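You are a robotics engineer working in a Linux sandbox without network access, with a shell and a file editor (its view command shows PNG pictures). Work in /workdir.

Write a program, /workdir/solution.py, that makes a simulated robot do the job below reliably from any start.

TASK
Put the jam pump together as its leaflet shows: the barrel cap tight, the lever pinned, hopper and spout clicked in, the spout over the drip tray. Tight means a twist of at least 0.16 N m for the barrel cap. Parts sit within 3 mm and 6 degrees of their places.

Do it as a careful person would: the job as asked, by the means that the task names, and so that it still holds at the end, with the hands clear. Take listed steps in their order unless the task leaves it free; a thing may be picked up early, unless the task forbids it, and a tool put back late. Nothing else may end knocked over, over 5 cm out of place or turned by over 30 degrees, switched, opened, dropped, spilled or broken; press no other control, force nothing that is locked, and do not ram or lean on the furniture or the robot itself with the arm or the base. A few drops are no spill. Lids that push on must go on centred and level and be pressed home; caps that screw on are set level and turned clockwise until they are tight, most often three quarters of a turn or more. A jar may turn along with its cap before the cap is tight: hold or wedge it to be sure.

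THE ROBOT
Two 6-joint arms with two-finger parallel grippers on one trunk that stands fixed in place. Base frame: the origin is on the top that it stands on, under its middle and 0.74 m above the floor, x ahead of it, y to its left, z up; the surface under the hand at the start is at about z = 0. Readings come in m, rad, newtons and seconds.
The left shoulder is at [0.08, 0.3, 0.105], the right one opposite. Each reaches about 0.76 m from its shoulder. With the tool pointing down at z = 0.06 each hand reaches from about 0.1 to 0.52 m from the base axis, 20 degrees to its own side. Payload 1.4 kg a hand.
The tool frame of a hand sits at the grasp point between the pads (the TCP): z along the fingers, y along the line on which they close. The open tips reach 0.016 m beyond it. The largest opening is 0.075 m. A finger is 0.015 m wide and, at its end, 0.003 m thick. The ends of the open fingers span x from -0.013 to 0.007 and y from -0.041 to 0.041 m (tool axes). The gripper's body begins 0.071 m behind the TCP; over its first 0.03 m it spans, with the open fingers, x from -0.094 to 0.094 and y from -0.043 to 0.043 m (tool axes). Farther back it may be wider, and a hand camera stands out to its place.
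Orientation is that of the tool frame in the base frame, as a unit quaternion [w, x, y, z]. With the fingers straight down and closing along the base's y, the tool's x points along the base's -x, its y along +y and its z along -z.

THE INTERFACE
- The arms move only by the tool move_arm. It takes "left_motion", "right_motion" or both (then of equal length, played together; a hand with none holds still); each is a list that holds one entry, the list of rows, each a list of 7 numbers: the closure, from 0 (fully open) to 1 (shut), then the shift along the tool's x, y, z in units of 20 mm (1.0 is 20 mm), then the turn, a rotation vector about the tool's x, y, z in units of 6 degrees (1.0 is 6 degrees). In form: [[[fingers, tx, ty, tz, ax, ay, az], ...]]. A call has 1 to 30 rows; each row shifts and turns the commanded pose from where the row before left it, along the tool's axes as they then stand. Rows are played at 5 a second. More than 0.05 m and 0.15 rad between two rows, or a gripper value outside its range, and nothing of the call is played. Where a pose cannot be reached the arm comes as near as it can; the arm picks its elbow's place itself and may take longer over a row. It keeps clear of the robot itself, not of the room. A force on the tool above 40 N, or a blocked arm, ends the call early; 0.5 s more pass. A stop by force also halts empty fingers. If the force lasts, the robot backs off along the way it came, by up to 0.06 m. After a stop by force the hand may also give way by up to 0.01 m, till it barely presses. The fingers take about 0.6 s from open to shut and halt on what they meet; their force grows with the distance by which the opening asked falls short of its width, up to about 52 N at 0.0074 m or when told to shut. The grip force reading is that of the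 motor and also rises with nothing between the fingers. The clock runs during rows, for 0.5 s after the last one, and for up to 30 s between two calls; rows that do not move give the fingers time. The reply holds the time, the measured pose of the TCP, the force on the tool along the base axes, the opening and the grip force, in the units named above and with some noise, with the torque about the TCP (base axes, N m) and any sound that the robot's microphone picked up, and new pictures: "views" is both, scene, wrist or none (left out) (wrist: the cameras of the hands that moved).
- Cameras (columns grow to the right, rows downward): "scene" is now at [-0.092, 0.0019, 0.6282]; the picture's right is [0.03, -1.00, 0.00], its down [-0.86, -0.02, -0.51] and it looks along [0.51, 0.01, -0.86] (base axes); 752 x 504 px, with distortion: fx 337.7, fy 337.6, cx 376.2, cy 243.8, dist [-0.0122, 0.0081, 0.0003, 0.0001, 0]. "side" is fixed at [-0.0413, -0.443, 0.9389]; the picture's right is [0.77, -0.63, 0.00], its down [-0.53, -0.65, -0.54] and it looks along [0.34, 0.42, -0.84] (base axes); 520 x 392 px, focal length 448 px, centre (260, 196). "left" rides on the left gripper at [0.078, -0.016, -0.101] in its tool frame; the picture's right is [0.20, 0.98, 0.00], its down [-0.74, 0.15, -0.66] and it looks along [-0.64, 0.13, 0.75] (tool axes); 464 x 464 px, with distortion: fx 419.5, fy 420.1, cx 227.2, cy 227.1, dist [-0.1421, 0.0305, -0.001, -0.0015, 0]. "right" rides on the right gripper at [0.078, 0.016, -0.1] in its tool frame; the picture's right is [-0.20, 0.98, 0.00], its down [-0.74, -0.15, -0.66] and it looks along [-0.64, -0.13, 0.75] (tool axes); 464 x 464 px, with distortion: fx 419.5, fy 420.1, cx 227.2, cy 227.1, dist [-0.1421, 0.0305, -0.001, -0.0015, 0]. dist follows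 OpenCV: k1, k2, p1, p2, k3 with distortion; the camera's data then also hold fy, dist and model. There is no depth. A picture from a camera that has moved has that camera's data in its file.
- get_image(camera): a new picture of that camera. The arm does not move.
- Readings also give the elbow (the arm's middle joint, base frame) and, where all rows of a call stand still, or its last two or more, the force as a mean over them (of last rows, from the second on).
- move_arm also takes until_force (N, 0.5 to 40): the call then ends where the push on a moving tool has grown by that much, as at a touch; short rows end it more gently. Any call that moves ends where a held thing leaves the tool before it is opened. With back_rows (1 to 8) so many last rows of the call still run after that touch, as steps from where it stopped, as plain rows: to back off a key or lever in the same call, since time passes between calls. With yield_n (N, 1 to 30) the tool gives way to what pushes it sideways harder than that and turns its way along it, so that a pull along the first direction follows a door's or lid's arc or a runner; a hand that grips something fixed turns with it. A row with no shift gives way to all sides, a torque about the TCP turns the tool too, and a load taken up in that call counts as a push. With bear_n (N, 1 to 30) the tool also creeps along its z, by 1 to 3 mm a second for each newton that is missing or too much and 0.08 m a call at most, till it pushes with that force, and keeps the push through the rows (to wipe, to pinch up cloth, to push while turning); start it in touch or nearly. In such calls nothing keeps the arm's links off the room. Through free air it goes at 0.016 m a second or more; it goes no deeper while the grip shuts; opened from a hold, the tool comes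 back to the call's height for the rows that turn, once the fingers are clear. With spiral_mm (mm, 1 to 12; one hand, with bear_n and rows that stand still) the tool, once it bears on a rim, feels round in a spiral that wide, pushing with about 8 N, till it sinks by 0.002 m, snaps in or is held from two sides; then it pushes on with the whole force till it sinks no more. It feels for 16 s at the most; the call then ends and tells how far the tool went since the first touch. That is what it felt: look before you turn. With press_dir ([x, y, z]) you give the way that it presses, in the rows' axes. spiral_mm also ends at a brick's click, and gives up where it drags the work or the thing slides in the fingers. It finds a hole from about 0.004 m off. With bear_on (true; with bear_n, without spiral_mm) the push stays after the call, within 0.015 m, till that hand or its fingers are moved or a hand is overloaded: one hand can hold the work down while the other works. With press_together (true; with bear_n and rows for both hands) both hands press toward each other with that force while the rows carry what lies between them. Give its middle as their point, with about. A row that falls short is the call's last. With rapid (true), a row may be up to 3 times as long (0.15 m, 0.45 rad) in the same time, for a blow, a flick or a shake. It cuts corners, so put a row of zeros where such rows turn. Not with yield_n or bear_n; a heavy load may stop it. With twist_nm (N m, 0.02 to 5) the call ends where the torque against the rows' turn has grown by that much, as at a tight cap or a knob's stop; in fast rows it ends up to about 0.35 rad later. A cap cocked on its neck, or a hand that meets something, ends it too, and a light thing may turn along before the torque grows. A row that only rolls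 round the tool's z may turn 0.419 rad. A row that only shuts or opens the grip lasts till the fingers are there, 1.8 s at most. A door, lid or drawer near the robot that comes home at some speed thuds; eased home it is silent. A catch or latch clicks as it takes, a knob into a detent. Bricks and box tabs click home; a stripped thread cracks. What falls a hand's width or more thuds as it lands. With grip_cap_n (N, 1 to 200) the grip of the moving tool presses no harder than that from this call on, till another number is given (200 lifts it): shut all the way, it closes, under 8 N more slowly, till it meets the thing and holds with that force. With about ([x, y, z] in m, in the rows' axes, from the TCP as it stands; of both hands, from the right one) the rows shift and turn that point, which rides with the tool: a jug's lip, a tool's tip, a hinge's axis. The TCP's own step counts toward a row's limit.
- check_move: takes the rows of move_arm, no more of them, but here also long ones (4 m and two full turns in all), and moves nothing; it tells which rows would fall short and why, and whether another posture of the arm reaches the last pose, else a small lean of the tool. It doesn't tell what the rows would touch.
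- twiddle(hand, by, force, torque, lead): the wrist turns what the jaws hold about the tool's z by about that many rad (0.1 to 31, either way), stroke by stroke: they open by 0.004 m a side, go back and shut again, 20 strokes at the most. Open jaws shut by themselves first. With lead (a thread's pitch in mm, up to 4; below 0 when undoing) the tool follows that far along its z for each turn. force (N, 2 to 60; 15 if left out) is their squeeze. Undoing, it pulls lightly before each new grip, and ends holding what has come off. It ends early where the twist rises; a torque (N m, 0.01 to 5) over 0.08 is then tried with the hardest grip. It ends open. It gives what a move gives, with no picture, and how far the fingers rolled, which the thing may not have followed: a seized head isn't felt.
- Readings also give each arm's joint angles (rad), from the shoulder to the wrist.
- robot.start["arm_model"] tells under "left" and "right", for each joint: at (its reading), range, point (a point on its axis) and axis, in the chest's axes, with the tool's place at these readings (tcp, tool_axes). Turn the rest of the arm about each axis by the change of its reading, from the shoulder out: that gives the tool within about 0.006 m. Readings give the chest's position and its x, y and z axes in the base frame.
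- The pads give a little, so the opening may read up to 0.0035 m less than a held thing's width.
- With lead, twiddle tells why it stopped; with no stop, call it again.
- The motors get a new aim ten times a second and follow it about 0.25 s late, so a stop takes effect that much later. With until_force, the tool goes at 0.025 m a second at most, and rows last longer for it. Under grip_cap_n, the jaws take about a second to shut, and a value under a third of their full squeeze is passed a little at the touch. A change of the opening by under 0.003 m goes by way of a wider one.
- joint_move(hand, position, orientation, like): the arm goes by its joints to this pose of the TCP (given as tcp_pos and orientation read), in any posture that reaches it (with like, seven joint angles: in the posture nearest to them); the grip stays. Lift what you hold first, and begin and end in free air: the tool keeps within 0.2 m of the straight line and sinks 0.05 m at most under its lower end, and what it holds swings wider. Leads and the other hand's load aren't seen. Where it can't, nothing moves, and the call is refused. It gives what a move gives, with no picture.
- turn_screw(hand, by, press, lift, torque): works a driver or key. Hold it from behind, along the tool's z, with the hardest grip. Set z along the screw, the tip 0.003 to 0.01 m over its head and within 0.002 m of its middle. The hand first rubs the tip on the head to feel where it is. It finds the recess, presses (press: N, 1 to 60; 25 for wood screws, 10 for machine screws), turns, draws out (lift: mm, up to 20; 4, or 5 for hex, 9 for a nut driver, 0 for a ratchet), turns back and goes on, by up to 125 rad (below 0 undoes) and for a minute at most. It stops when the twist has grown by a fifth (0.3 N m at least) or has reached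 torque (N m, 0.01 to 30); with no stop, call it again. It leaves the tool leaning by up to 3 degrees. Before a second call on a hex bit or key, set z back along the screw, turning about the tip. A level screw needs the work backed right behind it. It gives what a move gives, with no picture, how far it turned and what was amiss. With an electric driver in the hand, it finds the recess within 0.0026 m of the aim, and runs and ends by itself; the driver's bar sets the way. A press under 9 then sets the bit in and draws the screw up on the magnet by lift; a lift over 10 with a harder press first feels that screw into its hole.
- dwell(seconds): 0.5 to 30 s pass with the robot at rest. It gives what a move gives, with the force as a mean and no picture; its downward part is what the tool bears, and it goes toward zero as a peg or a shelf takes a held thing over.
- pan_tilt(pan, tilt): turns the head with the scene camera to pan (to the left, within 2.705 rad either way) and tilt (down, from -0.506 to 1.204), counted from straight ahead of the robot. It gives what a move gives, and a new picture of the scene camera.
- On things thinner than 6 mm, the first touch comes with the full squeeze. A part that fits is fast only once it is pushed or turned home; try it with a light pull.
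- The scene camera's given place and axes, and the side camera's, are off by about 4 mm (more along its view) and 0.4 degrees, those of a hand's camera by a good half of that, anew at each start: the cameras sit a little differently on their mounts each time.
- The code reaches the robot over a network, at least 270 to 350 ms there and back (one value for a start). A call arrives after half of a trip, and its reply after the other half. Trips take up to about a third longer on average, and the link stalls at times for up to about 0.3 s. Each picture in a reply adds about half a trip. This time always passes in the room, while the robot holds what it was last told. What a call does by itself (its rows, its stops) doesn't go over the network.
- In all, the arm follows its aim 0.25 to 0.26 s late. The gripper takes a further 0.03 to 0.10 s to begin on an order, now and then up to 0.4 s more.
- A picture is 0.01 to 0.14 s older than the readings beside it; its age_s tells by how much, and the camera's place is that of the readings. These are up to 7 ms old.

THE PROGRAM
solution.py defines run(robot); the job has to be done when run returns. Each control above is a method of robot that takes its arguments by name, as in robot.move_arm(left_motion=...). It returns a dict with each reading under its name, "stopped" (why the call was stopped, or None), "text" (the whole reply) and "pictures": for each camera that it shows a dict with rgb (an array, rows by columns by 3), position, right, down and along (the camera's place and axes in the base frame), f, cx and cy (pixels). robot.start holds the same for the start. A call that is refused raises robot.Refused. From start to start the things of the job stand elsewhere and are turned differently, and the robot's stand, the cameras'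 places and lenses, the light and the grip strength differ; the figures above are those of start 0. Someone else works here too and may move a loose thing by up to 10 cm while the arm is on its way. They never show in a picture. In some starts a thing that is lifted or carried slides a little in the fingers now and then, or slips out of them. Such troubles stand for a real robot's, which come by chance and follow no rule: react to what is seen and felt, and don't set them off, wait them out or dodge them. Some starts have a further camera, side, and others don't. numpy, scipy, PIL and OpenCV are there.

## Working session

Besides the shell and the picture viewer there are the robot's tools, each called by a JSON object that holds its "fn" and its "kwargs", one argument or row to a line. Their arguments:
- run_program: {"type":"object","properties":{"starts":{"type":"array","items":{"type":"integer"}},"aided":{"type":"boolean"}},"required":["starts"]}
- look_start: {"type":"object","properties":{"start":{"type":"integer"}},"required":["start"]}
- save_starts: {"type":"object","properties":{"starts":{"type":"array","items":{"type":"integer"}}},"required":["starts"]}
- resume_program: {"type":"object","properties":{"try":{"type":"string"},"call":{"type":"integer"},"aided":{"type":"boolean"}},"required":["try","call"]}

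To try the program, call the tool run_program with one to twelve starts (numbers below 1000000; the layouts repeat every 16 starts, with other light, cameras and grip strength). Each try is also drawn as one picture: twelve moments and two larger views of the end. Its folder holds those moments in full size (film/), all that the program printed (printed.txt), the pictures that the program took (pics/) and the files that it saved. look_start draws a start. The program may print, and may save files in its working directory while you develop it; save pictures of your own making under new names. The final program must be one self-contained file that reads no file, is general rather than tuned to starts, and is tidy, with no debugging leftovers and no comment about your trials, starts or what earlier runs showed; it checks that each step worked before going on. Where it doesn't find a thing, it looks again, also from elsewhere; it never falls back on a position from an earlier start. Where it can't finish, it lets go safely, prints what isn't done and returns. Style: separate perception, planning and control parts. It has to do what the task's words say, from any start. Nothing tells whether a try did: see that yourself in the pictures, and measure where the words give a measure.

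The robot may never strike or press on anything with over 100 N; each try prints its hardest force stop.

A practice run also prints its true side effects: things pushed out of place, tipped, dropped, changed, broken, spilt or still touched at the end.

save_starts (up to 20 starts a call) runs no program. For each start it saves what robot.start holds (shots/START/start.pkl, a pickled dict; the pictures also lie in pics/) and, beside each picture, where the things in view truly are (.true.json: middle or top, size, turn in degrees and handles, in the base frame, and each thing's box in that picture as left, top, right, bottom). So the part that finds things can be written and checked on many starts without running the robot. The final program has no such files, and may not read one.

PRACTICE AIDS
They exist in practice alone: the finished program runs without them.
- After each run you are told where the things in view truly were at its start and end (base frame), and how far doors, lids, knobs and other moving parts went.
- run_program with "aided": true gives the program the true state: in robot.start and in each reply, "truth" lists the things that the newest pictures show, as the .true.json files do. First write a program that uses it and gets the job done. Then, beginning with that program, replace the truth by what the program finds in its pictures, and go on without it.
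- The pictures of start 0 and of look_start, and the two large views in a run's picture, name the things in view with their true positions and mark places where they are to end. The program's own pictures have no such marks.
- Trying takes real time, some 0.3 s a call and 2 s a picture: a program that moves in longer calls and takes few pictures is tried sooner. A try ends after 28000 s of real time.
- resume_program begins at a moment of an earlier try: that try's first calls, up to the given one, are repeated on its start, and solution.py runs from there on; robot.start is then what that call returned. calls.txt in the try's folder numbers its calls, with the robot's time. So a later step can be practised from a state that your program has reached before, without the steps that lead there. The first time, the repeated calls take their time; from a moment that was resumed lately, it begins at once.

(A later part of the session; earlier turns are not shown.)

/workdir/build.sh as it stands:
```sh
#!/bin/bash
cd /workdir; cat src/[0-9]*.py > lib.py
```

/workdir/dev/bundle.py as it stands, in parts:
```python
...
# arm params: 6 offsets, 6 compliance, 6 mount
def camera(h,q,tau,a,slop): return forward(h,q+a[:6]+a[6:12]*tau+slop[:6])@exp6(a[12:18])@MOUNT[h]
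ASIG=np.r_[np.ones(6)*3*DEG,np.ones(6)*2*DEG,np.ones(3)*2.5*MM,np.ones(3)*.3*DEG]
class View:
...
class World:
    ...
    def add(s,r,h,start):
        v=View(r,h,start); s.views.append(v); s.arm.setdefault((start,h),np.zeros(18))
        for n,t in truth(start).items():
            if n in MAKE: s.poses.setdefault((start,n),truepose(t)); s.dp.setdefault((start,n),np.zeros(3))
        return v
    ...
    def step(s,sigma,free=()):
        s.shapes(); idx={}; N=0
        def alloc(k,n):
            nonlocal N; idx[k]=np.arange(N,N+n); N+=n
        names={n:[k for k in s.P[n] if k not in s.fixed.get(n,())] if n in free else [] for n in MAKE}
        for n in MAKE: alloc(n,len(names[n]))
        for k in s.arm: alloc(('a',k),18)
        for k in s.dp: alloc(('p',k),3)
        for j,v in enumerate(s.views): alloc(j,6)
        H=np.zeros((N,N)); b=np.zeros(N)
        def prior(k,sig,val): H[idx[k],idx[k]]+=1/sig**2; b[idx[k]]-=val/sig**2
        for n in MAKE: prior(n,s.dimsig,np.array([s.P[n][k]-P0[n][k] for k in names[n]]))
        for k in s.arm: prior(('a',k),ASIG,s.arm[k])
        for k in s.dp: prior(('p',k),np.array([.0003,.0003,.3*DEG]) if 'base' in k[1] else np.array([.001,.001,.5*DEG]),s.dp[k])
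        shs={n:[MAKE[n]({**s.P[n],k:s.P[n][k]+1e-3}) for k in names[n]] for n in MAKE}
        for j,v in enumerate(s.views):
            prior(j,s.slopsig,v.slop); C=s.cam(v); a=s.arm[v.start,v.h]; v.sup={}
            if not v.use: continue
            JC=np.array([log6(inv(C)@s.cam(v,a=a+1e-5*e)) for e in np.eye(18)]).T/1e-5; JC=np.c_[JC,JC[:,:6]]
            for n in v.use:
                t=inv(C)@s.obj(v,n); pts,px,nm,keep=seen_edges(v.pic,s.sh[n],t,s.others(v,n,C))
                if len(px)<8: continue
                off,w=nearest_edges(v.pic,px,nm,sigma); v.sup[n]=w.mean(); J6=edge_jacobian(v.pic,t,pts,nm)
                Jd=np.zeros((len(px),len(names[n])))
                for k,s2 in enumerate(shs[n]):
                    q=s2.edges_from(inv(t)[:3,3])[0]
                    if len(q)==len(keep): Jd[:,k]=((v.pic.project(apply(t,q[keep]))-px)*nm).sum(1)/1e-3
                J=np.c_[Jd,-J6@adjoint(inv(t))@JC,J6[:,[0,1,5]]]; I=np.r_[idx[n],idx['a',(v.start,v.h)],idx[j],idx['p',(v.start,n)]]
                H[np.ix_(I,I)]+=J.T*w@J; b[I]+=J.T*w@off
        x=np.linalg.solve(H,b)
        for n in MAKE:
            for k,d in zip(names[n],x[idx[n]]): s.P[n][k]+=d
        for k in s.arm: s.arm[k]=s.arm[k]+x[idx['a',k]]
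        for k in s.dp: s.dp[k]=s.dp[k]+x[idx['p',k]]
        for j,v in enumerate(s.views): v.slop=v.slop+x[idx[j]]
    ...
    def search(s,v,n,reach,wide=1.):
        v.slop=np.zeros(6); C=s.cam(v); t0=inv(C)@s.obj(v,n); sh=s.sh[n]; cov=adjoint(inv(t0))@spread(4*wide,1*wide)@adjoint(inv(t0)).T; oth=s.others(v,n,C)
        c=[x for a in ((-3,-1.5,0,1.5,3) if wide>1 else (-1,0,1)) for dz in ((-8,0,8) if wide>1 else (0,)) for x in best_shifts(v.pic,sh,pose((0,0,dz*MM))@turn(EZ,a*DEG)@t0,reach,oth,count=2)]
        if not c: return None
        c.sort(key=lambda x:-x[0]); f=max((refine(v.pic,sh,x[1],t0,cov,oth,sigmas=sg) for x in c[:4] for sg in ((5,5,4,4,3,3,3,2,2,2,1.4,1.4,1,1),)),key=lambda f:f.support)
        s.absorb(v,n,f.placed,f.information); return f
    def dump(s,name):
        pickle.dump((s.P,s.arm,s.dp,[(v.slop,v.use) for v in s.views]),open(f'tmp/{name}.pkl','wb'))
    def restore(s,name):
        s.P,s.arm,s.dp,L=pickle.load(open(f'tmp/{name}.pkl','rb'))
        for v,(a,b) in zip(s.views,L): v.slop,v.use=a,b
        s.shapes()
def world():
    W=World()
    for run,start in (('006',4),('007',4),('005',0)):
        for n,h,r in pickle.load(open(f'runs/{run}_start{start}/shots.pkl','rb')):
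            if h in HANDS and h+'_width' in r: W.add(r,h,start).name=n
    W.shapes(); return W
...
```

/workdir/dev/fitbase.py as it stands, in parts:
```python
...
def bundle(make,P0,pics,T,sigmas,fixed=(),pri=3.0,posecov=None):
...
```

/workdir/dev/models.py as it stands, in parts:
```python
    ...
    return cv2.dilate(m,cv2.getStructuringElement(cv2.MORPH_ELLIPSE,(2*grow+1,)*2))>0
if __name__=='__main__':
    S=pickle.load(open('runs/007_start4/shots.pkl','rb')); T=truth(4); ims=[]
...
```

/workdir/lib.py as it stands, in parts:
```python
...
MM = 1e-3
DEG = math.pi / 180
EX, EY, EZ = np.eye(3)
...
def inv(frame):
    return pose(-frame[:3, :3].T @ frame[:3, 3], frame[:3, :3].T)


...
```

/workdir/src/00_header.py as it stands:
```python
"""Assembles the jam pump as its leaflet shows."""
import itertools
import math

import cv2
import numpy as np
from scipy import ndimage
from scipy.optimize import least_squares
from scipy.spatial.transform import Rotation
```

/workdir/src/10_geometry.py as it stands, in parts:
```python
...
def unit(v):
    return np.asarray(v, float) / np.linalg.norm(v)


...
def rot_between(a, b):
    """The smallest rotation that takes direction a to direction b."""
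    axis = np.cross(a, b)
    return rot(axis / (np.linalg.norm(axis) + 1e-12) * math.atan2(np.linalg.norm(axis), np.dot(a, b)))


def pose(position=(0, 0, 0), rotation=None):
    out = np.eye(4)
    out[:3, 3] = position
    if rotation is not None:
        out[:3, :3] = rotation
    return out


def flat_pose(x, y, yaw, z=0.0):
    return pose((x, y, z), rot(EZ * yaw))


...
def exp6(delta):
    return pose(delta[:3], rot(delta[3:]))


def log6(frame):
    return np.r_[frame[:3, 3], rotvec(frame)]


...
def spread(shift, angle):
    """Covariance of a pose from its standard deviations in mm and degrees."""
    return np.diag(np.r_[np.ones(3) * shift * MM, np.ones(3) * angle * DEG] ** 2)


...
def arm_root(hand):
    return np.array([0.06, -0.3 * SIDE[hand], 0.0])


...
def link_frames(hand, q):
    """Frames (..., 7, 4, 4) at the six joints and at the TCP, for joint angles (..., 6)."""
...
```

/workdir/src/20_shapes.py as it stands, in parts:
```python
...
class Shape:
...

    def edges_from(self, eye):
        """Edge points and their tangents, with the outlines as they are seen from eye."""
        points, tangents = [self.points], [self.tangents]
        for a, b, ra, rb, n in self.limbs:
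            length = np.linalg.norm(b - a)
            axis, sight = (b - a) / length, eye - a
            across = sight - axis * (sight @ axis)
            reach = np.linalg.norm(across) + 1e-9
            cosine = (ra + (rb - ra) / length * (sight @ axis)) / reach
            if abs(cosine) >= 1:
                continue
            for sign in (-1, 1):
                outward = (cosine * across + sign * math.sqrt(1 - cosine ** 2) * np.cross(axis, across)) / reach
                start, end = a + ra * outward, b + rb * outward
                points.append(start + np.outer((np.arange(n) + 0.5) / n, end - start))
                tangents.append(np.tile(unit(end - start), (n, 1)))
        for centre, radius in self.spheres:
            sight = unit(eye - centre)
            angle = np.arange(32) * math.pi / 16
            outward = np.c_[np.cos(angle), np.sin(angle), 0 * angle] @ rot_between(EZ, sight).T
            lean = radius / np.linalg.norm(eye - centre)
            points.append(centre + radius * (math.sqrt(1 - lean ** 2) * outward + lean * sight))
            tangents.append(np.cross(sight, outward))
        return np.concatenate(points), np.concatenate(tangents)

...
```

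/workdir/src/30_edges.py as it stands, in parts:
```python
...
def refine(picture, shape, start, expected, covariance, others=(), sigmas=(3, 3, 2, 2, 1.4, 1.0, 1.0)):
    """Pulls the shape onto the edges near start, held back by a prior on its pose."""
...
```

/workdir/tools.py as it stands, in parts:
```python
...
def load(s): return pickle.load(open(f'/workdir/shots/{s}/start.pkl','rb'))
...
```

```bash
cd /workdir && cat > dev/kin2.py <<'EOF'
import sys; sys.path.insert(0,'/workdir')
from dev.bundle import *
if not os.path.exists('tmp/f1.pkl'):
    W=world(); W.restore('w1'); out=[]
    for v in W.views[:60]:
        t=inv(W.cam(v))@W.obj(v,B); f=refine(v.pic,W.sh[B],t,t,spread(20,10),sigmas=(2,2,1.5,1.5,1.5,1,1,1,1))
        out.append((v.h,v.q,v.tau,f.placed,f.information,f.support))
    pickle.dump(out,open('tmp/f1.pkl','wb'))
out=pickle.load(open('tmp/f1.pkl','rb')); B0=flat_pose(.36,.02,0)
def fk(h,q,geo):
    F=link_frames(h,q); T=np.eye(4); prev=np.eye(4)
    for k in range(7):
        T=T@inv(prev)@F[k]; prev=F[k]
        if k<6: T=T@exp6(geo[k+1])
    r=pose(arm_root(h)); return r@exp6(geo[0])@inv(r)@T
for h in HANDS:
    D=[o for o in out if o[0]==h]; prevq=[np.sign(D[i][1]-D[i-1][1]) for i in range(len(D))]
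    Ls=[np.linalg.cholesky(np.linalg.inv(np.linalg.inv(o[4])+spread(.5,.1))).T for o in D]
    print(h,'fit sd',np.median([np.sqrt(np.diag(np.linalg.inv(o[4]))) for o in D],0)*[1e3,1e3,1e3,57,57,57])
    for mode in ('','comp','scale','comp scale','comp scale root','comp scale lash','comp scale dir','comp scale gain','comp scale geo','comp scale sin','comp scale gain geo lash dir'):
        blocks=dict(off=np.ones(6)*3*DEG,mount=np.r_[[.003]*3,[.3*DEG]*3],comp=np.ones(6)*3*DEG,scale=np.array([.03]),root=np.r_[[.005]*3,[1*DEG]*3],lash=np.ones(6)*DEG,dir=np.ones(6)*DEG,gain=np.ones(6)*2*DEG,geo=np.tile(np.r_[[.002]*3,[1*DEG]*3],7),sin=np.ones(12)*2*DEG)
        use=['off','mount']+mode.split(); sig=np.concatenate([blocks[k] for k in use])
        def split(x):
            p={k:np.zeros(len(b)) for k,b in blocks.items()}; i=0
            for k in use: n=len(blocks[k]); p[k]=(x*sig)[i:i+n]; i+=n
            return p
        def res(x,raw=False):
            p=split(x); geo=p['geo'].reshape(7,6).copy(); geo[0]+=p['root']; r=[]
            for o,L,d in zip(D,Ls,prevq):
                q=o[1]; dq=p['off']+p['comp']*o[2]+p['lash']*np.tanh(o[2]/.1)+p['dir']*d+p['gain']*q+p['sin'][:6]*np.sin(q)+p['sin'][6:]*np.cos(q)
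                t=o[3].copy(); t[:3,3]*=1+p['scale'][0]
                e=log6(inv(B0)@fk(h,q+dq,geo)@exp6(p['mount'])@MOUNT[h]@t); r.append(e if raw else L@e)
            return np.array(r) if raw else np.r_[np.ravel(r),x]
        s=least_squares(res,np.zeros(len(sig)),loss='soft_l1',max_nfev=10); p=split(s.x); e=res(s.x,True)
        print(' ',mode,'cost %.0f'%s.cost,'med',np.median(abs(e),0)*[1e3,1e3,1e3,57,57,57],{k:(p[k]/DEG if k in('off','comp','lash','dir','gain','sin') else p[k]*1000).round(1).tolist() for k in use if k!='geo'})
EOF
time python3 dev/kin2.py
```

```text
left fit sd [0.25 0.21 0.2  0.14 0.15 0.12]
   cost 166 med [0.71 0.81 0.86 0.14 0.12 0.1 ] {'off': [-0.1, 0.4, 0.5, 0.4, 1.2, 0.2], 'mount': [-0.7, -0.6, 2.6, -3.1, 2.0, 0.1]}
  comp cost 134 med [0.69 0.5  0.75 0.2  0.17 0.12] {'off': [-0.1, 0.4, 0.4, 0.1, 1.2, 0.2], 'mount': [-0.4, -0.9, 3.0, -3.2, 2.2, 0.1], 'comp': [-0.0, -0.0, 0.0, 0.5, 0.1, 0.0]}
  scale cost 166 med [0.64 0.83 0.88 0.14 0.12 0.1 ] {'off': [-0.1, 0.4, 0.5, 0.4, 1.2, 0.2], 'mount': [-0.4, -0.7, 2.0, -3.2, 2.0, 0.1], 'scale': [2.8]}
  comp scale cost 134 med [0.68 0.47 0.72 0.2  0.17 0.12] {'off': [-0.1, 0.4, 0.4, 0.2, 1.2, 0.2], 'mount': [-0.1, -0.9, 2.4, -3.2, 2.1, 0.1], 'comp': [0.0, -0.0, 0.0, 0.5, 0.1, 0.0], 'scale': [2.8]}
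  comp scale root cost 86 med [0.51 0.72 0.37 0.07 0.12 0.08] {'off': [0.2, -0.2, 0.8, 0.5, 1.2, 0.5], 'mount': [-1.4, -0.6, 2.1, -1.6, 2.5, -0.0], 'comp': [-0.0, 0.1, 0.0, 0.5, 0.7, 0.0], 'scale': [-8.1], 'root': [6.2, -1.3, -4.5, -3.9, -9.9, -0.4]}
  comp scale lash cost 121 med [0.73 0.59 0.59 0.21 0.18 0.13] {'off': [-0.1, 0.1, 0.4, 0.1, 1.2, 0.2], 'mount': [-0.1, -1.1, 2.3, -3.0, 2.5, 0.1], 'comp': [-0.0, -0.0, 0.0, 0.5, -0.3, 0.0], 'scale': [3.4], 'lash': [-0.0, 0.3, 0.0, 0.0, 0.2, 0.0]}
  comp scale dir cost 114 med [0.61 0.54 0.63 0.19 0.19 0.11] {'off': [-0.1, 0.6, 0.2, 0.3, 1.2, 0.2], 'mount': [0.0, -0.8, 2.0, -3.2, 1.8, 0.1], 'comp': [0.0, -0.0, 0.0, 0.4, 0.1, -0.0], 'scale': [2.3], 'dir': [-0.1, -0.0, -0.0, -0.1, -0.0, -0.0]}
  comp scale gain cost 108 med [0.6  0.55 0.43 0.17 0.14 0.19] {'off': [-0.3, 2.0, -2.0, 0.3, 1.2, 0.2], 'mount': [-0.1, -1.0, 3.4, -2.9, 3.1, 0.1], 'comp': [0.0, -0.3, 0.3, 0.3, -0.2, 0.0], 'scale': [2.6], 'gain': [0.2, 2.9, 0.4, 0.2, -0.1, -0.0]}
  comp scale geo cost 75 med [0.46 0.44 0.29 0.09 0.15 0.05] {'off': [0.4, -0.5, 0.7, 0.4, 0.8, 0.5], 'mount': [-0.5, -0.6, 1.4, -0.4, 0.6, 0.0], 'comp': [0.0, 0.1, 0.0, 0.6, 0.9, -0.0], 'scale': [-0.2]}
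  comp scale sin cost 103 med [0.62 0.44 0.37 0.16 0.14 0.19] {'off': [-0.1, -0.3, -1.3, 0.7, 1.2, 0.1], 'mount': [0.1, -1.1, 3.2, -2.6, 3.2, 0.1], 'comp': [-0.0, -0.0, 0.2, 0.7, -0.8, 0.0], 'scale': [4.5], 'sin': [0.2, 1.1, 0.2, 0.1, -0.5, -0.0, -0.1, 0.7, -1.1, -0.9, -0.0, 0.1]}
  comp scale gain geo lash dir cost 54 med [0.38 0.18 0.24 0.12 0.1  0.07] {'off': [-0.0, -0.1, -0.4, 0.1, 0.8, 0.2], 'mount': [0.0, -1.0, 0.7, -0.7, 0.3, 0.1], 'comp': [-0.0, 0.0, -0.0, 0.6, -0.4, -0.0], 'scale': [7.0], 'gain': [0.1, 0.4, 0.4, 0.3, 0.0, -0.0], 'lash': [0.0, 0.2, -0.0, 0.1, 0.2, 0.0], 'dir': [-0.2, -0.0, -0.0, -0.1, -0.1, -0.0]}
right fit sd [0.26 0.27 0.25 0.13 0.16 0.13]
   cost 606 med [3.52 1.14 2.01 0.34 0.6  0.97] {'off': [1.4, -1.8, 2.1, -5.0, -0.4, -1.9], 'mount': [-0.4, -0.5, -6.3, -1.8, -3.1, -0.3]}
  comp cost 768 med [3.88 3.65 1.42 0.46 0.82 0.74] {'off': [1.6, -1.9, 0.0, -2.5, -0.1, -1.4], 'mount': [-0.2, -0.0, -1.0, -0.1, -0.7, -0.2], 'comp': [0.0, 0.0, 0.1, -0.5, 1.3, 0.0]}
  scale cost 641 med [3.92 1.56 2.13 0.29 1.16 0.71] {'off': [1.5, -0.7, 1.1, -4.3, -0.2, -1.4], 'mount': [-1.2, -0.1, -1.6, -0.7, -2.0, -0.2], 'scale': [-23.1]}
  comp scale cost 757 med [2.79 3.34 1.16 0.45 1.31 0.66] {'off': [1.6, -1.1, -0.0, -2.2, -0.1, -1.1], 'mount': [-0.2, 0.1, -0.6, -0.1, -0.6, -0.2], 'comp': [0.0, 0.0, -0.0, -0.6, 1.1, 0.0], 'scale': [-11.7]}
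  comp scale root cost 451 med [1.22 2.07 1.21 0.42 0.59 0.55] {'off': [1.1, -1.2, -0.2, -3.4, -0.2, -1.6], 'mount': [-0.7, -0.1, -1.1, -0.2, -1.1, -0.3], 'comp': [0.0, 0.1, 0.1, -0.4, 1.7, -0.0], 'scale': [-16.8], 'root': [-3.7, -1.0, -1.3, 1.6, -6.6, 2.2]}
  comp scale lash cost 587 med [1.36 2.63 2.01 0.46 0.91 0.57] {'off': [1.5, -2.2, -0.3, -3.4, 0.0, -1.4], 'mount': [-0.7, 0.1, -1.2, -0.2, -1.1, -0.3], 'comp': [-0.0, 0.1, 0.3, -0.1, 0.9, -0.0], 'scale': [-22.1], 'lash': [-0.0, -0.2, -0.0, -0.3, 0.4, 0.0]}
  comp scale dir cost 1016 med [4.47 4.83 1.47 0.45 1.86 0.54] {'off': [1.4, -0.3, -0.1, -1.0, -0.3, -0.7], 'mount': [-0.0, 0.0, -0.2, -0.0, -0.2, -0.1], 'comp': [-0.0, 0.0, -0.3, -0.4, 0.5, -0.0], 'scale': [-3.8], 'dir': [-0.0, 0.0, 0.0, -0.1, -0.1, 0.0]}
  comp scale gain cost 841 med [1.86 2.7  3.35 0.76 1.7  0.36] {'off': [1.1, -1.4, 0.1, -1.5, 0.0, -0.8], 'mount': [-0.1, -0.1, -0.5, 0.0, -0.5, -0.1], 'comp': [0.0, 0.1, 0.1, -0.7, 0.6, 0.0], 'scale': [-12.0], 'gain': [0.8, 0.5, -0.2, -0.6, -0.5, 0.1]}
  comp scale geo cost 931 med [4.62 4.79 1.12 0.44 1.72 0.49] {'off': [1.1, -0.3, -0.0, -1.1, -0.2, -0.6], 'mount': [-0.0, 0.0, -0.2, -0.0, -0.2, -0.1], 'comp': [0.0, 0.0, -0.2, -0.5, 0.6, -0.0], 'scale': [-3.8]}
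  comp scale sin cost 557 med [1.41 2.16 1.7  0.44 0.7  0.69] {'off': [1.3, -1.9, 0.1, -2.9, 0.1, -1.3], 'mount': [-0.6, -0.1, -1.0, -0.0, -0.9, -0.2], 'comp': [-0.0, 0.1, 0.3, -0.6, 0.7, 0.0], 'scale': [-17.9], 'sin': [1.2, 0.6, 0.3, -1.1, -0.5, 0.0, -0.4, -0.7, 0.1, -0.2, -0.2, -0.1]}
  comp scale gain geo lash dir cost 508 med [0.95 1.53 1.89 0.48 0.67 0.35] {'off': [0.7, -1.2, 0.1, -1.6, -0.0, -1.0], 'mount': [-0.1, -0.1, -0.5, -0.0, -0.3, -0.2], 'comp': [-0.0, 0.1, 0.1, -0.9, 0.4, 0.0], 'scale': [-12.5], 'gain': [0.7, 0.4, -0.1, -0.7, -0.3, 0.0], 'lash': [-0.0, -0.1, 0.0, -0.2, 0.2, 0.0], 'dir': [-0.1, 0.1, 0.0, -0.0, -0.1, 0.0]}
real	1m11.926s
user	1m10.892s
sys	0m0.896s
```

```bash
cd /workdir && python3 - <<'EOF'
s=open('dev/kin2.py').read()
s=s.replace("s=least_squares(res,np.zeros(len(sig)),loss='soft_l1',max_nfev=10); p=split(s.x); e=res(s.x,True)",
"""x=np.zeros(len(sig))
        for it in range(12):
            r=res(x)
            if it in(0,1,3): J=np.array([res(x+1e-4*e)-r for e in np.eye(len(x))]).T/1e-4
            n=np.linalg.norm(r[:6*len(D)].reshape(-1,6),axis=1); w=np.r_[np.repeat(1/(1+n**2/16),6) if it>1 else np.ones(6*len(D)),np.ones(len(x))]
            x=x-np.linalg.solve(J.T*w@J,J.T*w@r)
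        s=O(dict(x=x,cost=(8*np.log(1+n**2/16)).sum()+.5*x@x)); p=split(s.x); e=res(s.x,True)
        if mode=='comp scale root' : print(n.round(0))""")
s=s.replace("for mode in ('','comp','scale','comp scale',","for mode in ('','comp scale',")
open('dev/kin2.py','w').write(s)
EOF
time python3 dev/kin2.py | cut -c1-420
```

```text
left fit sd [0.25 0.21 0.2  0.14 0.15 0.12]
   cost 198 med [0.7  0.95 0.89 0.15 0.09 0.12] {'off': [-0.1, 0.4, 0.5, 0.4, 1.2, 0.2], 'mount': [-0.8, -0.7, 2.5, -2.8, 2.3, 0.1]}
  comp scale cost 152 med [0.69 0.53 0.74 0.21 0.18 0.12] {'off': [-0.1, 0.4, 0.4, 0.2, 1.2, 0.2], 'mount': [-0.3, -1.0, 2.6, -3.2, 2.4, 0.1], 'comp': [0.0, -0.0, 0.0, 0.5, 0.1, 0.0], 'scale': [1.4]}
[4. 4. 4. 2. 4. 4. 1. 2. 3. 3. 2. 8. 2. 3. 4. 4. 3. 2. 1. 2. 2. 4. 4. 1. 2. 2. 1. 3. 2. 2.]
  comp scale root cost 101 med [0.51 0.76 0.4  0.08 0.13 0.07] {'off': [0.2, -0.2, 0.7, 0.5, 1.2, 0.6], 'mount': [-1.4, -0.6, 2.1, -1.3, 2.8, -0.0], 'comp': [0.0, 0.0, 0.0, 0.5, 0.6, 0.0], 'scale': [-7.9], 'root': [6.0, -1.1, -4.3, -3.3, -9.9, -0.4]}
  comp scale lash cost 139 med [0.72 0.66 0.58 0.23 0.18 0.13] {'off': [-0.1, 0.1, 0.4, 0.1, 1.2, 0.2], 'mount': [-0.3, -1.1, 2.6, -3.1, 2.7, 0.1], 'comp': [0.0, -0.0, -0.0, 0.5, -0.4, 0.0], 'scale': [2.1], 'lash': [0.0, 0.3, 0.0, 0.0, 0.2, 0.0]}
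  comp scale dir cost 133 med [0.65 0.6  0.62 0.19 0.2  0.13] {'off': [-0.1, 0.6, 0.2, 0.2, 1.2, 0.2], 'mount': [-0.1, -0.9, 1.9, -3.1, 2.0, 0.1], 'comp': [0.0, -0.0, 0.0, 0.4, 0.1, 0.0], 'scale': [2.5], 'dir': [-0.1, -0.0, -0.0, -0.1, -0.0, -0.0]}
  comp scale gain cost 129 med [0.64 0.51 0.5  0.19 0.16 0.18] {'off': [-0.3, 1.8, -1.8, 0.2, 1.2, 0.2], 'mount': [-0.1, -1.0, 3.4, -3.3, 3.4, 0.1], 'comp': [0.0, -0.3, 0.3, 0.4, -0.1, 0.0], 'scale': [3.0], 'gain': [0.2, 2.7, 0.4, 0.2, -0.1, -0.0]}
  comp scale geo cost 87 med [0.43 0.38 0.32 0.09 0.15 0.07] {'off': [0.3, -0.2, 0.6, 0.5, 0.8, 0.5], 'mount': [-0.5, -0.6, 1.4, -0.4, 0.6, -0.0], 'comp': [0.0, 0.0, -0.0, 0.5, 0.9, 0.0], 'scale': [0.1]}
  comp scale sin cost 123 med [0.59 0.46 0.4  0.18 0.16 0.18] {'off': [-0.1, -0.4, -1.1, 0.7, 1.2, 0.1], 'mount': [0.0, -1.1, 3.1, -3.0, 3.6, 0.1], 'comp': [0.0, -0.0, 0.2, 0.7, -0.8, 0.0], 'scale': [4.6], 'sin': [0.1, 1.0, 0.1, 0.1, -0.5, -0.0, -0.2, 0.8, -1.0, -0.8, -0.0, 0.1]}
  comp scale gain geo lash dir cost 41 med [0.21 0.25 0.25 0.09 0.1  0.05] {'off': [0.1, 0.1, -0.3, 0.4, 0.8, 0.5], 'mount': [-0.3, -0.6, 1.1, -0.4, 0.5, 0.0], 'comp': [0.0, -0.0, 0.0, 0.4, -0.0, 0.0], 'scale': [4.3], 'gain': [0.1, 0.8, 0.3, 0.2, 0.0, 0.0], 'lash': [0.0, 0.2, -0.0, 0.1, 0.2, 0.0], 'dir': [-0.2, -0.0, -0.0, -0.1, -0.0, -0.0]}
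right fit sd [0.26 0.27 0.25 0.13 0.16 0.13]
   cost 540 med [2.05 1.43 2.37 0.37 0.71 1.03] {'off': [1.6, -1.5, 2.2, -5.3, -0.3, -1.7], 'mount': [-0.1, 0.2, -9.6, -1.7, -2.2, -0.3]}
  comp scale cost 441 med [1.57 1.21 0.81 0.61 0.58 0.84] {'off': [1.6, -3.3, 0.7, -5.0, -0.2, -1.6], 'mount': [-3.2, -1.2, -0.5, -3.2, -2.8, -0.1], 'comp': [0.0, 0.2, 0.3, -0.1, 2.0, 0.0], 'scale': [-24.4]}
[3. 2. 3. 3. 4. 2. 1. 2. 3. 3. 3. 4. 4. 2. 9. 2. 3. 2. 2. 2. 4. 1. 2. 2. 4. 3. 2. 2. 3. 4.]
  comp scale root cost 112 med [0.53 0.52 0.29 0.14 0.16 0.1 ] {'off': [-0.1, -0.5, -0.5, -4.2, -0.0, -3.2], 'mount': [-0.5, -1.9, -0.5, -3.3, -1.0, -0.3], 'comp': [0.0, 0.0, 0.0, 0.3, 1.1, 0.0], 'scale': [-6.2], 'root': [-19.7, 3.6, -3.6, 10.1, 1.8, -0.2]}
  comp scale lash cost 429 med [1.32 1.09 0.93 0.6  0.5  0.85] {'off': [1.7, -2.9, 2.0, -5.8, -0.1, -1.6], 'mount': [-3.4, -1.0, -0.6, -2.1, -1.8, -0.1], 'comp': [0.0, 0.2, 0.1, 0.0, -0.1, 0.0], 'scale': [-25.2], 'lash': [0.0, -0.4, 0.2, 0.7, 0.6, 0.0]}
  comp scale dir cost 429 med [1.39 1.33 0.74 0.62 0.57 0.86] {'off': [1.6, -3.2, 1.2, -5.2, -0.1, -1.6], 'mount': [-3.4, -1.2, 0.1, -3.6, -3.8, -0.1], 'comp': [0.0, 0.2, 0.3, 0.0, 2.1, 0.0], 'scale': [-27.3], 'dir': [-0.0, -0.1, -0.1, 0.1, 0.1, -0.0]}
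  comp scale gain cost 391 med [1.52 0.85 0.6  0.57 0.38 0.74] {'off': [0.9, -3.6, 6.2, -6.4, -0.1, -1.6], 'mount': [-3.4, -1.7, 1.6, -5.3, -1.4, -0.1], 'comp': [0.0, 0.1, -0.2, 1.3, 0.9, 0.0], 'scale': [-24.2], 'gain': [0.9, 0.1, -0.7, 0.1, -0.1, 0.0]}
  comp scale geo cost 132 med [0.55 0.39 0.28 0.12 0.14 0.12] {'off': [0.2, -0.7, -0.3, -3.9, 0.1, -2.5], 'mount': [-1.5, -2.0, -0.6, -1.3, 0.5, -0.2], 'comp': [0.0, 0.1, 0.1, 0.4, 1.2, 0.0], 'scale': [-23.0]}
  comp scale sin cost 382 med [1.27 0.79 0.66 0.6  0.31 0.77] {'off': [1.4, -1.4, 3.1, -5.4, -0.0, -1.6], 'mount': [-3.6, -1.8, 2.1, -6.9, -2.2, -0.0], 'comp': [0.0, -0.1, -0.0, 1.2, -0.6, 0.0], 'scale': [-26.9], 'sin': [0.8, 1.4, 1.1, -0.7, -0.8, -0.0, -0.4, -1.3, 0.6, -1.0, -0.1, 0.0]}
  comp scale gain geo lash dir cost 104 med [0.29 0.42 0.23 0.11 0.09 0.09] {'off': [0.1, -0.3, 1.6, -4.0, 0.3, -2.4], 'mount': [-1.9, -2.0, -0.7, -1.3, 0.7, -0.2], 'comp': [0.0, 0.1, -0.1, 0.3, 1.1, 0.0], 'scale': [-28.3], 'gain': [0.2, -0.7, -0.5, -0.2, 0.4, -0.0], 'lash': [0.0, -0.1, 0.2, 0.1, 0.2, 0.0], 'dir': [-0.1, -0.0, -0.0, -0.0, -0.0, -0.0]}
real	0m28.608s
user	0m28.488s
sys	0m0.108s
```

```bash
cd /workdir
python3 - <<'EOF'
s=open('src/20_shapes.py').read()
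a=s.index('    def edges_from'); 
s=s[:a]+'''    @functools.cached_property
    def _limbs(self):
        """One row for each sample of an outline: start, end, both radii and the share of the way."""
        rows = [np.r_[a, b, ra, rb, (k + 0.5) / n] for a, b, ra, rb, n in self.limbs for k in range(n)]
        return np.array(rows).reshape(-1, 9)

    @functools.cached_property
    def _solids(self):
        is_round, frames, halves = (np.array(column) for column in zip(*self.solids))
        return is_round, frames[:, :3, :3], frames[:, None, :3, 3], halves[:, None]

    def edges_from(self, eye):
        """Edge points and their tangents, with the outlines as they are seen from eye."""
        points, tangents = [self.points], [self.tangents]
        a, b, ra, rb, share = np.split(self._limbs, (3, 6, 7, 8), axis=1)
        length = np.linalg.norm(b - a, axis=1, keepdims=True)
        axis = (b - a) / length
        along = ((eye - a) * axis).sum(1, keepdims=True)
        across = eye - a - axis * along
        reach = np.linalg.norm(across, axis=1, keepdims=True) + 1e-9
        cosine = (ra + (rb - ra) / length * along) / reach
        seen = np.abs(cosine[:, 0]) < 1
        aside = np.sqrt(np.maximum(1 - cosine ** 2, 0)) * np.cross(axis, across)
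        for sign in (-1, 1):
            outward = (cosine * across + sign * aside) / reach
            start, run = a + ra * outward, b - a + (rb - ra) * outward
            points.append((start + share * run)[seen])
            tangents.append((run / np.linalg.norm(run, axis=1, keepdims=True))[seen])
        for centre, radius in self.spheres:
            sight = unit(eye - centre)
            angle = np.arange(32) * math.pi / 16
            outward = np.c_[np.cos(angle), np.sin(angle), 0 * angle] @ rot_between(EZ, sight).T
            lean = radius / np.linalg.norm(eye - centre)
            points.append(centre + radius * (math.sqrt(1 - lean ** 2) * outward + lean * sight))
            tangents.append(np.cross(sight, outward))
        return np.concatenate(points), np.concatenate(tangents)

    def hides(self, points, eye, grow):
        """Which points have one of the solids, grown by that much, between them and the eye."""
        if not self.solids:
            return np.zeros(len(points), bool)
        is_round, axes, middles, halves = self._solids
        start, ray = (points - middles) @ axes, (eye - points) @ axes + 1e-10
        halves = np.maximum(halves + grow, 0.1 * MM)
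        first, second = (-halves - start) / ray, (halves - start) / ray
        near, far = np.minimum(first, second), np.maximum(first, second)
        enter = np.maximum(np.maximum(near[..., 0], near[..., 1]), np.maximum(near[..., 2], 0))
        leave = np.minimum(np.minimum(far[..., 0], far[..., 1]), np.minimum(far[..., 2], 1))
        (x, y), (dx, dy) = start[is_round].transpose(2, 0, 1)[:2], ray[is_round].transpose(2, 0, 1)[:2]
        a, b = dx * dx + dy * dy, dx * x + dy * y
        root = np.sqrt(np.maximum(b * b - a * (x * x + y * y - halves[is_round, :, 0] ** 2), 0))
        enter[is_round] = np.maximum(enter[is_round], (-b - root) / a)
        leave[is_round] = np.minimum(leave[is_round], (-b + root) / a)
        return (enter < leave).any(0)


'''
open('src/20_shapes.py','w').write(s)
s=open('src/00_header.py').read().replace('import itertools','import functools\nimport itertools'); open('src/00_header.py','w').write(s)
s=open('dev/bundle.py').read()
s=s.replace("def camera(h,q,tau,a,slop): return forward","def camera(h,q,tau,a,slop): r=pose(arm_root(h)); return r@exp6(a[18:])@inv(r)@forward")
s=s.replace("np.ones(6)*2*DEG,np.ones(3)*2.5*MM,np.ones(3)*.3*DEG]","np.ones(6)*1*DEG,np.ones(3)*2.5*MM,np.ones(3)*.3*DEG,np.ones(3)*15*MM,.5*DEG,.5*DEG,.01*DEG]")
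s=s.replace("np.zeros(18)","np.zeros(24)").replace("('a',k),18)","('a',k),24)").replace("np.eye(18)","np.eye(24)")
s=s.replace("H[np.ix_(I,I)]+=J.T*w@J","w=w/(1+len(w)/300); H[np.ix_(I,I)]+=J.T*w@J")
s=s[:s.index("if __name__")]+'''def report(W):
    for (st,h),a in W.arm.items(): print(st,h,'off',a[:6]/DEG,'c',a[6:12]/DEG,'m',a[12:15]/MM,a[15:18]/DEG,'root',a[18:21]/MM,a[21:23]/DEG,'slop',np.array([v.slop for v in W.views if v.h==h and v.start==st and v.use]+[np.zeros(6)]).std(0)/DEG)
def dims(W,n): print(n,{k:round(float(x),1) for k,x in W.P[n].items()},W.dp[4,n]*1000,W.dp[0,n]*1000)
if __name__=='__main__':
    W=world(); V=W.views[:60]
    W.arm[4,'right'][[1,2,3,5]]=np.array([-.5,-.5,-4.2,-3.2])*DEG; W.arm[4,'right'][18:22]=[-.0197,.0036,-.0036,.01]
    W.arm[4,'left'][:6]=np.array([.2,-.2,.7,.5,1.2,.6])*DEG; W.arm[4,'left'][18:23]=[.006,-.001,-.004,-.003,-.01]
    for rnd in range(2):
        for v in V:
            f=W.search(v,B,16); v.use=[B] if f and f.support>.55 else []
        W.slopsig=(.3,.1)[rnd]*DEG
        for sg in (3,2,2,1.5,1.5,1,1,1): W.step(sg,[B])
        print(np.mean([v.sup.get(B,0) for v in V])); report(W); dims(W,B)
    W.dump('w1')
'''
open('dev/bundle.py','w').write(s)
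EOF
./build.sh; time python3 dev/bundle.py
```

```text
0.7922089836721793
4 left off [ 0.18 -0.21  0.12  0.73  1.08  0.64] c [0.   0.06 0.07 0.4  0.57 0.  ] m [-0.17 -0.92  0.58] [-0.04  0.16  0.  ] root [ 5.41 -0.21 -3.97] [-0.04 -0.57] slop [0.14 0.14 0.11 0.12 0.11 0.11]
4 right off [-0.11 -0.45 -0.18 -4.01 -0.01 -3.31] c [ 0.    0.05 -0.11  0.5   0.8   0.  ] m [ 0.58 -1.98 -2.02] [-0.19 -0.09 -0.01] root [-20.74   2.92  -4.25] [0.51 0.28] slop [0.14 0.13 0.13 0.16 0.09 0.14]
0 left off [0. 0. 0. 0. 0. 0.] c [0. 0. 0. 0. 0. 0.] m [0. 0. 0.] [0. 0. 0.] root [0. 0. 0.] [0. 0.] slop [0. 0. 0. 0. 0. 0.]
0 right off [0. 0. 0. 0. 0. 0.] c [0. 0. 0. 0. 0. 0.] m [0. 0. 0.] [0. 0. 0.] root [0. 0. 0.] [0. 0.] slop [0. 0. 0. 0. 0. 0.]
jam pump base {'pz': 7.1, 'prear': 83.2, 'bx0': -25.1, 'bx1': 91.7, 'by': 88.3, 'bz': 56.3, 'fx0': -94.7, 'fx1': -32.7, 'fy0': -39.0, 'fy1': 65.5, 'fw': 2.0, 'fz': 13.2, 'nx': 54.3, 'ny': 52.6, 'nz': 89.2, 'nr': 23.0, 'nri': 17.6, 'nro': 23.0, 'nz2': 89.2, 'nR': 27.1, 'nzs': 73.6, 'ax': 5.3, 'ay': -52.4, 'az': 107.7, 'ar': 18.7, 'ari': 15.5, 'aR': 19.3, 'az2': 106.3, 'sx': -10.2, 'sy': 14.2, 'sz': 71.2, 'sr': 12.9, 'sri': 8.8, 'sR': 13.0, 'ox0': 69.0, 'ox1': 96.2, 'oy0': -66.2, 'oy1': -38.5, 'oz': 137.1, 'ot': 161.9, 'oc': 7.2, 'ot2': 162.9, 'hx': 80.8, 'hz': 146.0, 'hr': 4.3, 'pr': 0.9, 'br': 1.4, 'ow': 4.8, 'pfront': -98.0, 'py': 98.0} [ 0.01 -0.    1.14] [0. 0. 0.]
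0.80321817355369
4 left off [ 0.21 -0.15  0.48  0.65  1.11  0.64] c [0.   0.05 0.01 0.51 0.52 0.  ] m [-0.36 -0.79  0.53] [-0.04  0.13  0.  ] root [ 5.86 -0.5  -4.43] [-0.07 -0.61] slop [0.12 0.05 0.05 0.04 0.06 0.05]
4 right off [-0.02 -0.43 -0.78 -4.38  0.08 -3.2 ] c [0.   0.06 0.07 0.41 1.04 0.  ] m [ 0.24 -1.85 -1.61] [-0.21 -0.07 -0.01] root [-20.1    2.74  -2.34] [0.57 0.21] slop [0.09 0.02 0.05 0.06 0.04 0.06]
0 left off [0. 0. 0. 0. 0. 0.] c [0. 0. 0. 0. 0. 0.] m [0. 0. 0.] [0. 0. 0.] root [0. 0. 0.] [0. 0.] slop [0. 0. 0. 0. 0. 0.]
0 right off [0. 0. 0. 0. 0. 0.] c [0. 0. 0. 0. 0. 0.] m [0. 0. 0.] [0. 0. 0.] root [0. 0. 0.] [0. 0.] slop [0. 0. 0. 0. 0. 0.]
jam pump base {'pz': 6.9, 'prear': 83.3, 'bx0': -24.9, 'bx1': 91.7, 'by': 88.1, 'bz': 56.0, 'fx0': -94.5, 'fx1': -32.6, 'fy0': -38.9, 'fy1': 65.4, 'fw': 2.0, 'fz': 13.0, 'nx': 54.3, 'ny': 52.5, 'nz': 88.9, 'nr': 23.0, 'nri': 17.6, 'nro': 23.0, 'nz2': 89.0, 'nR': 27.0, 'nzs': 73.4, 'ax': 5.3, 'ay': -52.3, 'az': 108.5, 'ar': 18.1, 'ari': 15.3, 'aR': 19.2, 'az2': 106.3, 'sx': -10.1, 'sy': 14.2, 'sz': 71.0, 'sr': 12.9, 'sri': 8.7, 'sR': 13.0, 'ox0': 69.0, 'ox1': 96.2, 'oy0': -66.1, 'oy1': -38.4, 'oz': 136.8, 'ot': 161.6, 'oc': 7.2, 'ot2': 162.9, 'hx': 80.7, 'hz': 145.7, 'hr': 4.3, 'pr': 1.0, 'br': 1.4, 'ow': 4.8, 'pfront': -98.0, 'py': 98.0} [ 0.01 -0.    1.11] [0. 0. 0.]
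real	1m46.255s
user	1m44.825s
sys	0m1.400s
```

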